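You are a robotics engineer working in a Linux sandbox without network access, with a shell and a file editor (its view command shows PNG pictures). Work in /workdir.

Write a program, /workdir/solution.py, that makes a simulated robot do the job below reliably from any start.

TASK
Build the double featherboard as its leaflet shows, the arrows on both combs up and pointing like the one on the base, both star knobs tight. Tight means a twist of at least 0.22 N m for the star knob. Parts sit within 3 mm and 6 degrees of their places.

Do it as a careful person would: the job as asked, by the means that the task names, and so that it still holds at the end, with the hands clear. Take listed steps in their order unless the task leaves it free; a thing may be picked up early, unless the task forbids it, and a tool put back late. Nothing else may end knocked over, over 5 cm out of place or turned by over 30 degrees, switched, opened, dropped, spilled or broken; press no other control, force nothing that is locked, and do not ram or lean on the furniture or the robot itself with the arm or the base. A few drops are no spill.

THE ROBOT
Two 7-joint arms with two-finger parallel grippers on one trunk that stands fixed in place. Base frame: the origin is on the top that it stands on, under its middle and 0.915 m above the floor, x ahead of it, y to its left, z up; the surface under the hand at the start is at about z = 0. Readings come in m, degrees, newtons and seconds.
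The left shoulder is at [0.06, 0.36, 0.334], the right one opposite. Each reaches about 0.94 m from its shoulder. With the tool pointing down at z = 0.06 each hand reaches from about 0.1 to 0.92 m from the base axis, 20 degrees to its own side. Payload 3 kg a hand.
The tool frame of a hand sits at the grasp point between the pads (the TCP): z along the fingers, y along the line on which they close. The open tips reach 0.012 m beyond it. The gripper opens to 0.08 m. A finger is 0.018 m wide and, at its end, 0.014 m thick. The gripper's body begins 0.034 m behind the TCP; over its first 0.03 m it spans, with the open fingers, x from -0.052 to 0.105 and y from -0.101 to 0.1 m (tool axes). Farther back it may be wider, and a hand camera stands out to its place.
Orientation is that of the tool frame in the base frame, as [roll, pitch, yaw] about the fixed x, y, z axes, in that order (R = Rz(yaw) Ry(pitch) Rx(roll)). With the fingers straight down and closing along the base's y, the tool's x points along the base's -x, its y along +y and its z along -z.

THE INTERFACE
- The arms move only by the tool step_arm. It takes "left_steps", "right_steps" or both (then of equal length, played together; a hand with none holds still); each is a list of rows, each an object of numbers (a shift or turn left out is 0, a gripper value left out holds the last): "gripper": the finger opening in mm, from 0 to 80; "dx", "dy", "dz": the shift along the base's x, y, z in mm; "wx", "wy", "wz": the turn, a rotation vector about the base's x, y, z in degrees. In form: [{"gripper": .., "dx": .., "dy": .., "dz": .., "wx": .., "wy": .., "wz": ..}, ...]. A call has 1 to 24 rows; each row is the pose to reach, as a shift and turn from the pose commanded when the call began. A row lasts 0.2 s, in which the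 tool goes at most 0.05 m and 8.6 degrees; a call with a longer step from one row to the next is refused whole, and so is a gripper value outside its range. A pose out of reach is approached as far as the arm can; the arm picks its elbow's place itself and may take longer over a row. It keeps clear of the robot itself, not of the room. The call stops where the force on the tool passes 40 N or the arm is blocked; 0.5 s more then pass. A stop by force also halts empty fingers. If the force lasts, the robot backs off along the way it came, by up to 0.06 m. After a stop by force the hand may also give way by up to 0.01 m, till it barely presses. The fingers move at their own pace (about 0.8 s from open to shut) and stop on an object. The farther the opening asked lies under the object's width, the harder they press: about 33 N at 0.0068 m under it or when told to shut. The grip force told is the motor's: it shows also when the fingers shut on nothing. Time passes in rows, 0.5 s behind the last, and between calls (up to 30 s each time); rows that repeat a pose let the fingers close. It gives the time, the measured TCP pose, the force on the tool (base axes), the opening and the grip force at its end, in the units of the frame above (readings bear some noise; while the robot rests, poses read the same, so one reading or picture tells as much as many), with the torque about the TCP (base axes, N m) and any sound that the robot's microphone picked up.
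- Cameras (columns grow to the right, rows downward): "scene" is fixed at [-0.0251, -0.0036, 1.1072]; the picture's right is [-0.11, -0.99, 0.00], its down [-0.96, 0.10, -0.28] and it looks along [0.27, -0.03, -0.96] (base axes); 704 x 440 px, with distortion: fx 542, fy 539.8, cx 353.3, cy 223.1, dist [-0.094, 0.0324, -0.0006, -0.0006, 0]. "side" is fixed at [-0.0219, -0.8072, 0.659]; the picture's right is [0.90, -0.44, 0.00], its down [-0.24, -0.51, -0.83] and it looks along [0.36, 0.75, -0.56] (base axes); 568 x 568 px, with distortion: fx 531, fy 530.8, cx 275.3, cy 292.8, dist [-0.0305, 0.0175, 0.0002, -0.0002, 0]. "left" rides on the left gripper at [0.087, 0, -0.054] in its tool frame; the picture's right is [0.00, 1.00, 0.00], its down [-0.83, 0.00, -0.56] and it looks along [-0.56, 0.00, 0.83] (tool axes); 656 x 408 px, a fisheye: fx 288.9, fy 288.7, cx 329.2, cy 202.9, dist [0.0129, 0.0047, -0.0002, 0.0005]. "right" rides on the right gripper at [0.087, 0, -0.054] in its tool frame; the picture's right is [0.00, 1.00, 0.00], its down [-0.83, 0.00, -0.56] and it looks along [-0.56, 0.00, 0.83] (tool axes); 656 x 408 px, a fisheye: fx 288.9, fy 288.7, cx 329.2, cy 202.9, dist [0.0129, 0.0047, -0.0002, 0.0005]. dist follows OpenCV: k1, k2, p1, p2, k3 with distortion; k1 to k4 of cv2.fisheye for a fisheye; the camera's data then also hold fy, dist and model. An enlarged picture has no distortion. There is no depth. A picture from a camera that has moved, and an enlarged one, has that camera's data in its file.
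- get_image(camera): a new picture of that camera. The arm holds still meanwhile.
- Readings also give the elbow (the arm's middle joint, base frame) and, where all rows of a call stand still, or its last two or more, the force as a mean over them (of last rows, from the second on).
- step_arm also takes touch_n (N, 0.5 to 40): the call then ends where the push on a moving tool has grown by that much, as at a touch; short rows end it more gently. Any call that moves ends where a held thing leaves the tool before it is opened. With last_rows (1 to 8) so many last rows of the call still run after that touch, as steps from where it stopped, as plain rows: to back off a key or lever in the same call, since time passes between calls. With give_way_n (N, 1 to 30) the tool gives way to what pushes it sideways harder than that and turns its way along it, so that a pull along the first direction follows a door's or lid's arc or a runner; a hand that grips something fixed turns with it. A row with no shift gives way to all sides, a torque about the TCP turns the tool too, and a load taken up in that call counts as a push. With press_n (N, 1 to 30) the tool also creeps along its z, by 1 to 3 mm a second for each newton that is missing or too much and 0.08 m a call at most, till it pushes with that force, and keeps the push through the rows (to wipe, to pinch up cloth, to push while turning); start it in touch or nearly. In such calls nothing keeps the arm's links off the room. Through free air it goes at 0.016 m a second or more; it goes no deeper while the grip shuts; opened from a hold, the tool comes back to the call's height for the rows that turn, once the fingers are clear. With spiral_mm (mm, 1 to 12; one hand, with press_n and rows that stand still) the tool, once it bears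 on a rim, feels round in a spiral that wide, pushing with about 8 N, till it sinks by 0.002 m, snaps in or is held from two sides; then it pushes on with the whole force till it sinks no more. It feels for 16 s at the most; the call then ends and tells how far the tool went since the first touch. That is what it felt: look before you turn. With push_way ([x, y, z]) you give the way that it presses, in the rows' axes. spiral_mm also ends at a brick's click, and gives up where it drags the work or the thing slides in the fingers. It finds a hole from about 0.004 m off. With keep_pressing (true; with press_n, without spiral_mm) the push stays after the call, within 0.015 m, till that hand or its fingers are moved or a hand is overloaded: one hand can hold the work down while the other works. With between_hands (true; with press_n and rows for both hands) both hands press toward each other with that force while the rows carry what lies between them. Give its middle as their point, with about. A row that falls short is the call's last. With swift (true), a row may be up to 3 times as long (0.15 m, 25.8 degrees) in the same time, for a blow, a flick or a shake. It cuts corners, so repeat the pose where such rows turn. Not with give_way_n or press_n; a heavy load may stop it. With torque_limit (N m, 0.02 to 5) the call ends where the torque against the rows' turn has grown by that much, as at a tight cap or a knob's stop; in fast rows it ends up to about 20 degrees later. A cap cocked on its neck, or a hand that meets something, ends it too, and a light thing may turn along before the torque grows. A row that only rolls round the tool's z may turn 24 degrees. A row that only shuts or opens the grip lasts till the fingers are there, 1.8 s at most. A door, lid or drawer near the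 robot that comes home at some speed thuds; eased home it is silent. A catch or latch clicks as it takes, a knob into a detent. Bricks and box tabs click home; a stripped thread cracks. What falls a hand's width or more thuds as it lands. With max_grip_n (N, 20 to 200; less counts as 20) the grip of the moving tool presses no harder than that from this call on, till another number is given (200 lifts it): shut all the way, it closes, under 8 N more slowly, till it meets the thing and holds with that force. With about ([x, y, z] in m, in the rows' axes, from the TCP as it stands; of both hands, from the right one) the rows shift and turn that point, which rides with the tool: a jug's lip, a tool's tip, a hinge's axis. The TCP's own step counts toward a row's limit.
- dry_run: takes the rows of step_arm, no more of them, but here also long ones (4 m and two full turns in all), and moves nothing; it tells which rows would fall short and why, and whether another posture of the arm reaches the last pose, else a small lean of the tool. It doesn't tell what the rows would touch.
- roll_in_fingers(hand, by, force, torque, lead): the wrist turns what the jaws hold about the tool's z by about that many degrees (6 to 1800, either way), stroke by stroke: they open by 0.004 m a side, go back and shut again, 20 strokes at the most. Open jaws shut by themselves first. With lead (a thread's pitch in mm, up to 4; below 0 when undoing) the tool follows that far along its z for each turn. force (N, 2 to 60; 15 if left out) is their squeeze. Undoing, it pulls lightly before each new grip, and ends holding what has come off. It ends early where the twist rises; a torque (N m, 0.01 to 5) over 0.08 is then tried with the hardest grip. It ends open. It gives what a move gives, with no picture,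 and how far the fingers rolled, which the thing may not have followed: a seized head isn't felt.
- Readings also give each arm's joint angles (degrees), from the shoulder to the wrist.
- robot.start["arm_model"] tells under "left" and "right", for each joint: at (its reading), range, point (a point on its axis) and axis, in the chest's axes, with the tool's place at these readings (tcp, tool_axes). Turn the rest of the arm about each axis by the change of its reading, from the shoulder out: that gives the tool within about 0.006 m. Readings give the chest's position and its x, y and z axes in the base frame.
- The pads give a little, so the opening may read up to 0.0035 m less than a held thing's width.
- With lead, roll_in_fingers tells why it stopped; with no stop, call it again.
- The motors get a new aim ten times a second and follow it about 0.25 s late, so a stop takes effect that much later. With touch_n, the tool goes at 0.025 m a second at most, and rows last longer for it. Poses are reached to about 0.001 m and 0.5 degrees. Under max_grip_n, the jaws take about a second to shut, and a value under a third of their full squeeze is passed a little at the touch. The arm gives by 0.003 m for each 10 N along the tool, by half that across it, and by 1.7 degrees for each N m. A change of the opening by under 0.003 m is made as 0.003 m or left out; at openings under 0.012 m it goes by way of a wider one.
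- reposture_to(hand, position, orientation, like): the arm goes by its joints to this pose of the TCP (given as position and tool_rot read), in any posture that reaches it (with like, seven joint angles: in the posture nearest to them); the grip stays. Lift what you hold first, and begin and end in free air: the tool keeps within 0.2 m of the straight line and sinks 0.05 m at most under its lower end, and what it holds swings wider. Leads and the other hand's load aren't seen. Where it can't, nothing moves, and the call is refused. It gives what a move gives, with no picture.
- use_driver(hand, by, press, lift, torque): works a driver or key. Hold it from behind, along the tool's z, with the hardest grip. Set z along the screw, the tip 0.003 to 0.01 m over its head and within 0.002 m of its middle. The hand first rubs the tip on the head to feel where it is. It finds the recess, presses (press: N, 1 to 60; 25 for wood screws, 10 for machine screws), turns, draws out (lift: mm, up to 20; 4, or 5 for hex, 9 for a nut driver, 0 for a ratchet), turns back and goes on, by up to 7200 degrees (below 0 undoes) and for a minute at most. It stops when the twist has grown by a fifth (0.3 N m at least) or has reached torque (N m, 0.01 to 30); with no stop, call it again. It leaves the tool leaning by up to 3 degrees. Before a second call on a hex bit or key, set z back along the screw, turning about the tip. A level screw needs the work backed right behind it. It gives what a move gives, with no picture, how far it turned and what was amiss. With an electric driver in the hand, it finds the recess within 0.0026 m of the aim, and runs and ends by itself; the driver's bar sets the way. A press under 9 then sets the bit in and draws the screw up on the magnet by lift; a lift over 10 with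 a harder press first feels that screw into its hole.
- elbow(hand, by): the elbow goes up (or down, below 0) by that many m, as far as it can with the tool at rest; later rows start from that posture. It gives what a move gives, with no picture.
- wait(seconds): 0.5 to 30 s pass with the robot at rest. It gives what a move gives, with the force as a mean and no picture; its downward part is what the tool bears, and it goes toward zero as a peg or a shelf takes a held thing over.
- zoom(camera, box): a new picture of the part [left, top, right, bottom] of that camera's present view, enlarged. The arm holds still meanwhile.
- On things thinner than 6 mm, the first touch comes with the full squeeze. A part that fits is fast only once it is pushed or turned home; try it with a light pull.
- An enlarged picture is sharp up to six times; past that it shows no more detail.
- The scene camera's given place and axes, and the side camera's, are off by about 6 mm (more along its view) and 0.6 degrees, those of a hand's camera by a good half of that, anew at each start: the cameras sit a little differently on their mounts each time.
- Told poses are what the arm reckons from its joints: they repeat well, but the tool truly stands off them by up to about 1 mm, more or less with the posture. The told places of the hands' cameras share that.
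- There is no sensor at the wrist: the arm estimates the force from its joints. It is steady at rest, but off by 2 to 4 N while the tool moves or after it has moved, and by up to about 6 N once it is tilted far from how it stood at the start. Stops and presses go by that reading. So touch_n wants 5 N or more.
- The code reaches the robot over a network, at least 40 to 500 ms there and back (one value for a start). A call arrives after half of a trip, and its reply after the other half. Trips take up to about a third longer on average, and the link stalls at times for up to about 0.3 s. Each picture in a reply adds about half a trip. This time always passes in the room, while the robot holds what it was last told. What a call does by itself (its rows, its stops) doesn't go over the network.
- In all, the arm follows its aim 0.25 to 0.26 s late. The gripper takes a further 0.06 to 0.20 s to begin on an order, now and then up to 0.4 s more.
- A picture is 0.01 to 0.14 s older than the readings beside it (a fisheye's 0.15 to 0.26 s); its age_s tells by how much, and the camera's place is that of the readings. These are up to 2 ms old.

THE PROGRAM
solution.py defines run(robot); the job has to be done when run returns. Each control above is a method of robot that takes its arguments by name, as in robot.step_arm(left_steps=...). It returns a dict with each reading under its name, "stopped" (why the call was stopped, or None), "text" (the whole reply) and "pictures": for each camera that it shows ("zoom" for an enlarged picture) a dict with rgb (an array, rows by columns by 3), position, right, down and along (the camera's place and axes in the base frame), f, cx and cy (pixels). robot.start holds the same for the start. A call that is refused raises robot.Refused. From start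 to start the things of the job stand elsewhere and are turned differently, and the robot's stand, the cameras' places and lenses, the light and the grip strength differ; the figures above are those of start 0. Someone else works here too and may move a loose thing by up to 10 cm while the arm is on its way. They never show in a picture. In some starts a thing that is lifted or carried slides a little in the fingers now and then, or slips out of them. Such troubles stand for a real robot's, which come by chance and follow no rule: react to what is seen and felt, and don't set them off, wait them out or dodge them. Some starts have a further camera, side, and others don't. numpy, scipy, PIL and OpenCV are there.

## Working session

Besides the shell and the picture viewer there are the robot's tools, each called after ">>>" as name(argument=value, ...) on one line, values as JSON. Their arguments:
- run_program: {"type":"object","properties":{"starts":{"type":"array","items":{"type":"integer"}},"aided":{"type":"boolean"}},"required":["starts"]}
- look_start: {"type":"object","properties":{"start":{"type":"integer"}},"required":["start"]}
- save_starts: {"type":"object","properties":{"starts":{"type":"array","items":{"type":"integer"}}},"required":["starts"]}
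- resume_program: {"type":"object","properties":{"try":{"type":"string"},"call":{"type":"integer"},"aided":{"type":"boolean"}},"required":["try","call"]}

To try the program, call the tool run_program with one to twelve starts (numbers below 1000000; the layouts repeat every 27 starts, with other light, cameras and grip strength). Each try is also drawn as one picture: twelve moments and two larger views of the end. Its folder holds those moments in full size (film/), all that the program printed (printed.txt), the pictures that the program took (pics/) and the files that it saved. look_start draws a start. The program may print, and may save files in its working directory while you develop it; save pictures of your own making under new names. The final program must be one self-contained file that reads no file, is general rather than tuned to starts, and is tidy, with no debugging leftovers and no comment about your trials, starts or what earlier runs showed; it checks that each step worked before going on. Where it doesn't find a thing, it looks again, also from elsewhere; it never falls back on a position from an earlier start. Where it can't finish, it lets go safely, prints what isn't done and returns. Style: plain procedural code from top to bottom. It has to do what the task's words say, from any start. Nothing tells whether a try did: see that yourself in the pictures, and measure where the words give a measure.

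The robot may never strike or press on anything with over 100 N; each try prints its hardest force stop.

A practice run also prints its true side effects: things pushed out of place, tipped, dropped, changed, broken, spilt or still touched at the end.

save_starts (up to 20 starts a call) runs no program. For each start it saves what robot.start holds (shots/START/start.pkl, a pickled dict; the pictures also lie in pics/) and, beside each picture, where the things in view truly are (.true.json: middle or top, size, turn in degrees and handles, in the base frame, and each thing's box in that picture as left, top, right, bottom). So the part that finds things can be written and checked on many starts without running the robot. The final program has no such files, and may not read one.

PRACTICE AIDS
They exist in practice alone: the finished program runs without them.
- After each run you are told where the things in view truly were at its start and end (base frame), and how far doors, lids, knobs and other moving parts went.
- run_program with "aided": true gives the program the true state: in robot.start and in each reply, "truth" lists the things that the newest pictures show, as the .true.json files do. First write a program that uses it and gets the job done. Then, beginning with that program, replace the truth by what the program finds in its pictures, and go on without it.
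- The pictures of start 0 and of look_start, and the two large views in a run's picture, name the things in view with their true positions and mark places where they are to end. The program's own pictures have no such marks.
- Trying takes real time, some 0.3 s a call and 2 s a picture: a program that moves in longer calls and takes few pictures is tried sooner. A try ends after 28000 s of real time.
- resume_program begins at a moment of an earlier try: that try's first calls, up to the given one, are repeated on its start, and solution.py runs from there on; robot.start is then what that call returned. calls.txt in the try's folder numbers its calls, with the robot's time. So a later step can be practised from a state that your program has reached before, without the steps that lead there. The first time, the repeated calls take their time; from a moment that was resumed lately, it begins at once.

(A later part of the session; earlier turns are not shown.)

```bash
cd /workdir; grep -n "refine(" src/*.py | grep -v "refine(\[view\]" ; grep -n "anchor" src/*.py | head; for f in src/[b-k]_*.py; do awk -v f=$f 'length>120 && !/#DBG/ {print f":"NR": "$0}' $f; done | wc -l;  for f in src/[b-k]_*.py; do awk -v f=$f 'length>125 && !/#DBG/ {print f":"NR":"$0}' $f; done
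```

```text
src/d_see.py:206:def refine(views, kind, T, slack, frame=np.eye(3), searches=(6, 4, 3, 2, 2), others=(), anchor=None):
src/g_find.py:65:    now.board = refine([rim], "board", now.board, [20, 20, 0.1, 0.05, 0.05, 2], searches=(16, 12, 8, 6, 4, 3, 2))
src/d_see.py:206:def refine(views, kind, T, slack, frame=np.eye(3), searches=(6, 4, 3, 2, 2), others=(), anchor=None):
src/d_see.py:209:    slack says how far it may stray from the anchor pose: three shifts (mm), three turns (degrees), in the frame's axes.
src/d_see.py:211:    anchor = T if anchor is None else anchor
src/d_see.py:215:        strayed = np.r_[(middle - middle_of(kind, anchor)) @ frame,
src/d_see.py:216:                        Rotation.from_matrix(T[:3, :3] @ anchor[:3, :3].T).as_rotvec() @ frame]
62
src/b_arm.py:318:        stopped = command("reposture_to", hand=hand, position=T[:3, 3].tolist(), orientation=angles.tolist(), like=posture.tolist())
src/c_shapes.py:46:    return np.array([[-shaft, tail], [-shaft, neck], [-width, neck], [0, -tail], [width, neck], [shaft, neck], [shaft, tail]]) + [x, 0]
src/c_shapes.py:83:    edges += [marking(rectangle(-8, 8, y - 4.6, y + 4.6), z, facing, 1.5) for y in (-45, 45) for z, facing in ((0, -1), (14, 1))]
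src/c_shapes.py:116:    return shape([edge_rows(a * [1, s, 1], b * [1, s, 1], facing, facing, True, 0.6) for a, b in lines for s in (-1, 1)], [0, 0, 0])
src/g_find.py:30:    return COUNT[kind] - sum(thing.kind == kind for thing in [*now.things, *now.fitted.values(), *now.held.values()] if thing)
src/g_find.py:76:        "knob": ([(tilt, 360, spin) for tilt in (0, 180) for spin in (0, 15, 30, 45)] + [(47, 15, 0), (52, 15, 30), (90, 15, 30)],
src/g_find.py:78:    return [[turn(UP, yaw) @ turn([0, 1, 0], tilt) @ turn(UP, spin) for tilt, step, spin in ways for yaw in range(0, 360, step)]
src/g_find.py:93:    """What is met on coming down that way through a spot, or within reach of it: frames that have their z off the surface."""
src/g_find.py:110:    pieces = [~stud, np.hypot(points[:, 0], points[:, 1] - STUD_Y) < 0.005, np.hypot(points[:, 0], points[:, 1] + STUD_Y) < 0.005]
src/g_find.py:139:    """The base has its arrow. Against the board's blue, a washer is yellow, a knob dark grey, and a spacer has lights and shades."""
src/g_find.py:172:    return max(((support(view, kind, T, others) * is_likely, T) for T, is_likely in zip(fits, likely)), key=lambda fit: fit[0])
src/g_find.py:176:    """The best support and pose for a small part near that pixel that lies in one of these ways, or about as it did earlier."""
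src/g_find.py:188:            or any(np.linalg.norm(spot - middle_of(thing.kind, thing.T)) < 0.012 for thing in known() if thing.kind in SMALL))
src/g_find.py:220:        merit, T = best_fit(view, kind, [shifted(spun, dz * UP) for spun in spins for dz in heights], within, slack, others, 2, True, [T])
src/g_find.py:258:        guesses = [B @ lay("comb", turn(UP, yaw + half) @ turn([0, 1, 0], tilt), (0, 0, z)) for yaw in range(-12, 13, 4) for half in (0, 180)]
src/g_find.py:262:    fits = [(merit, T) for merit, T in fits if all(np.linalg.norm(T[:3, 3] - thing.T[:3, 3]) > 0.01 for thing in known() + riders("base", B))]
src/g_find.py:297:            found = tool_clearance([T], hand_balls(WIDEST), blocks)[0] > 0.03 and best_posture(hand, [T], blocks, joints(hand))
src/h_plan.py:78:                options += [(cost + 2 * abs(lean) + 60 * k + 8000 * abs(aside) + 5000 * (0.018 - spare) + 20000 * max(0, 0.005 - room),
src/h_plan.py:80:                            for (k, aside), at, room in zip(ways, poses, tool_clearance(poses, balls, around)) if room > 0.0012]
src/h_plan.py:83:                        and (tool_clearance([backed(at, d) for d in (0.02, 0.05, HOVER)], balls, blocks) > (0.002, 0.004, 0.012)).all()):
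src/h_plan.py:84:                    grips.append(Record(kind=kind, T=inverse(at) @ T, width=width, opening=wide, cost=price, feels=back > FINGERTIP))
src/h_plan.py:150:            plans.append(Record(cost=giving[0] + taking[0] + 500 * over_base, giving=giving[1], taking=taking[1], grip=theirs))
src/h_plan.py:205:    misses = {lean: abs((min(tilt, 180 - tilt) if grip.kind in ("spacer", "washer") else tilt) - rest) for lean, tilt in tilts.items()}
src/h_plan.py:275:            if tool_clearance([at], balls, blocks_of([thing]))[0] > 0.002 and tool_clearance(path, balls, blocks).min() > 0.001:
src/h_plan.py:281:            plans.append(Record(cost=cost + found[0] / 2, hand=hand, posture=found[1], at=stations[1], way=way, distance=distance))
src/h_plan.py:291:    for bearing, distance in itertools.product(range(0, 360, 30), (0.04, 0.08, 0.125) if kind == "comb" else (0.025, 0.05, 0.09)):
src/h_plan.py:298:            squareness = abs(way @ thing.T[:3, 2]) * 10 if on_edge else np.abs(way @ thing.T[:3, :2]).max() * 4 * (kind == "comb")
src/h_plan.py:299:            options.append((400 * distance + 150 * off_board - 3000 * min(0.03, rooms[2:, -1].min()) - 100 * squareness, way, distance))
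src/i_hand.py:26:    twins = [one for one in others if one.kind == kind and np.linalg.norm(middle_of(kind, one.T) - middle_of(kind, T)) < 0.01]
src/i_hand.py:52:        T = refine([view], kind, guess, [2, 0.5, 2, 4 if kind == "washer" else 1, 6, 2], at[:3, :3], searches=(12, 8, 5, 3, 2, 2))
src/i_hand.py:58:        guesses = (guess for guess in slid_poses(view.picture, kind, T, at) if kind != "washer" or has_its_colour(view, kind, guess, ()))
src/i_hand.py:103:    now.held[hand] = Record(kind=grip.kind, width=opening(hand), T=shifted(grip.T, (inverse(tool(hand)) @ at)[:3, 3] * [1, 0, 1]))
src/k_run.py:73:    space = mm_block(-42, 71, -80, 80, -5, 200) if place.kind == "comb" else mm_block(x - 38, x + 38, y - 38, y + 38, z + 1, 200)
```

```bash
cd /workdir; for f in src/[b-k]_*.py; do awk -v f=$f 'length>120 && length<=125 && !/#DBG/ {print f":"NR":"$0}' $f; done
```

```text
src/b_arm.py:114:    return np.hypot(aside, np.maximum(points[..., 2] - 0.35, 0)) - np.interp(points[..., 2], [0.14, 0.25], [0.104, 0.112])
src/b_arm.py:194:    """Calls the robot and sees to it that the hands still have what they held. Returns why it stopped early, or None."""
src/b_arm.py:280:    tries = [(side, q) for lift in (0.05, 0.1, 0.18) for side in (0, 1) for q in raised(hand, trees[side][0][0], lift * UP)]
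src/b_arm.py:375:        rows = [dict(zip(("dx", "dy", "dz", "wx", "wy", "wz"), (np.r_[1000 * shift, spin] * s).tolist())) for s in shares]
src/d_see.py:24:            a, b = a * scale + 2 * p1 * a * b + p2 * (r2 + 2 * a * a), b * scale + p1 * (r2 + 2 * b * b) + 2 * p2 * a * b
src/d_see.py:175:    quality = across ** 2 / (across ** 2 + 9 * lengthwise ** 2 + (3 * view.noise) ** 2 + (0.012 * profile[:, 1:-1, 1]) ** 2)
src/f_look.py:56:    seen = refine([view], "pads", max(matches, key=lambda match: match[0])[1], [5, 5, 5, 0.3, 0.3, 0.3], axes, (4, 3, 2, 2))
src/g_find.py:86:    """The pose of a part that lies with these axes and has its lowest point at the height of the spot under its middle."""
src/g_find.py:112:        outline = cv2.convexHull(np.clip(view_pixels(view, apply(T, points[piece])), -9999, 9999).round().astype(np.int32))
src/g_find.py:154:    return kind in LARGE or abs(distance_to_blocks(apply(T, SHAPES[kind].edges[::3, :3]), bearers(others)).min()) < 0.0045
src/g_find.py:167:    """Slides each guess over the view and fits the best few, and the unmoved ones. Returns the best support and its pose."""
src/g_find.py:192:    """Notes the small parts in a view that are not yet known: those beside the large parts, or also those on top of them."""
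src/g_find.py:241:        match, T = max((slide_match(overview, kind, T, within, landmarks=top_comb) for T in guesses), key=lambda fit: fit[0])
src/g_find.py:274:    earlier = [thing for thing in now.things if np.abs(middle_of(thing.kind, thing.T) - centre)[:2].max() < reach - 0.02]
src/g_find.py:281:        find_large(overview, kind, [lay(kind, axes, (*centre[:2], z)) for axes in sum(WAYS[kind][:1 + thorough], [])], reach)
src/h_plan.py:30:    "comb": [((0.0145, y, 0.007), (1, 0, 0), 0.056, (0.009, 0.0115), 1000 * abs(y)) for y in (0, -0.03, 0.03, -0.052, 0.052)]
src/h_plan.py:93:    """The tool's pose that has a part at its place, or a knob at the start of its thread. A comb leaves no choice of yaw."""
src/h_plan.py:126:            room = room.clip(max=tool_clearance([tool_for(grip, place, a) for a in range(0, 360, 20)], balls, blocks).min())
src/h_plan.py:144:        if min(tool_clearance([T], cover_with(held), blocks)[0] for T, held in ((at, grip), (at_theirs, theirs))) < 0.025:
src/h_plan.py:225:    """The best hand, grip and posture for a part: to fit it at once, by way of the other hand, or to put it down better."""
src/i_hand.py:165:        follow_way(taker, (best_posture(taker, [backed(at, HOVER), at], obstacles(), joints(taker)) or (0, plan.taking))[1])
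src/j_fit.py:14:    others = known(but=base) + [Record(kind=grip.kind, T=tool(holder) @ grip.T) for holder, grip in now.held.items() if grip]
src/j_fit.py:37:    others = [thing for thing in known() if thing.kind != kind or np.linalg.norm(middle_of(kind, thing.T) - middle) > 0.014]
src/j_fit.py:55:    sits = merit > FAIR[kind] - 0.1 and np.hypot(*off[:2]) < 0.004 and -0.003 < off[2] < (0.011 if kind == "knob" else 0.006)
src/j_fit.py:62:        now.fitted[place.name] = Record(kind=kind, spot=place.spot, T=T if kind in ("knob", "comb") else pose(place.spot))
src/j_fit.py:88:    """From the viewpoint, brings the part's hole over the stud and lowers it till the stud is in it. Tells whether it is."""
src/j_fit.py:174:    Tells whether the knob prised the fingers apart, which takes more twist than is asked, and whether the twist read high.
src/j_fit.py:193:    options = [(best_posture(hand, [above, shifted(above, -0.045 * UP)], obstacles(), joints(hand)), hand) for hand in HANDS]
src/k_run.py:35:    """Looks closely at the base: how its top comb lies, whether the part for a place is on, and what lies loose on top."""
```

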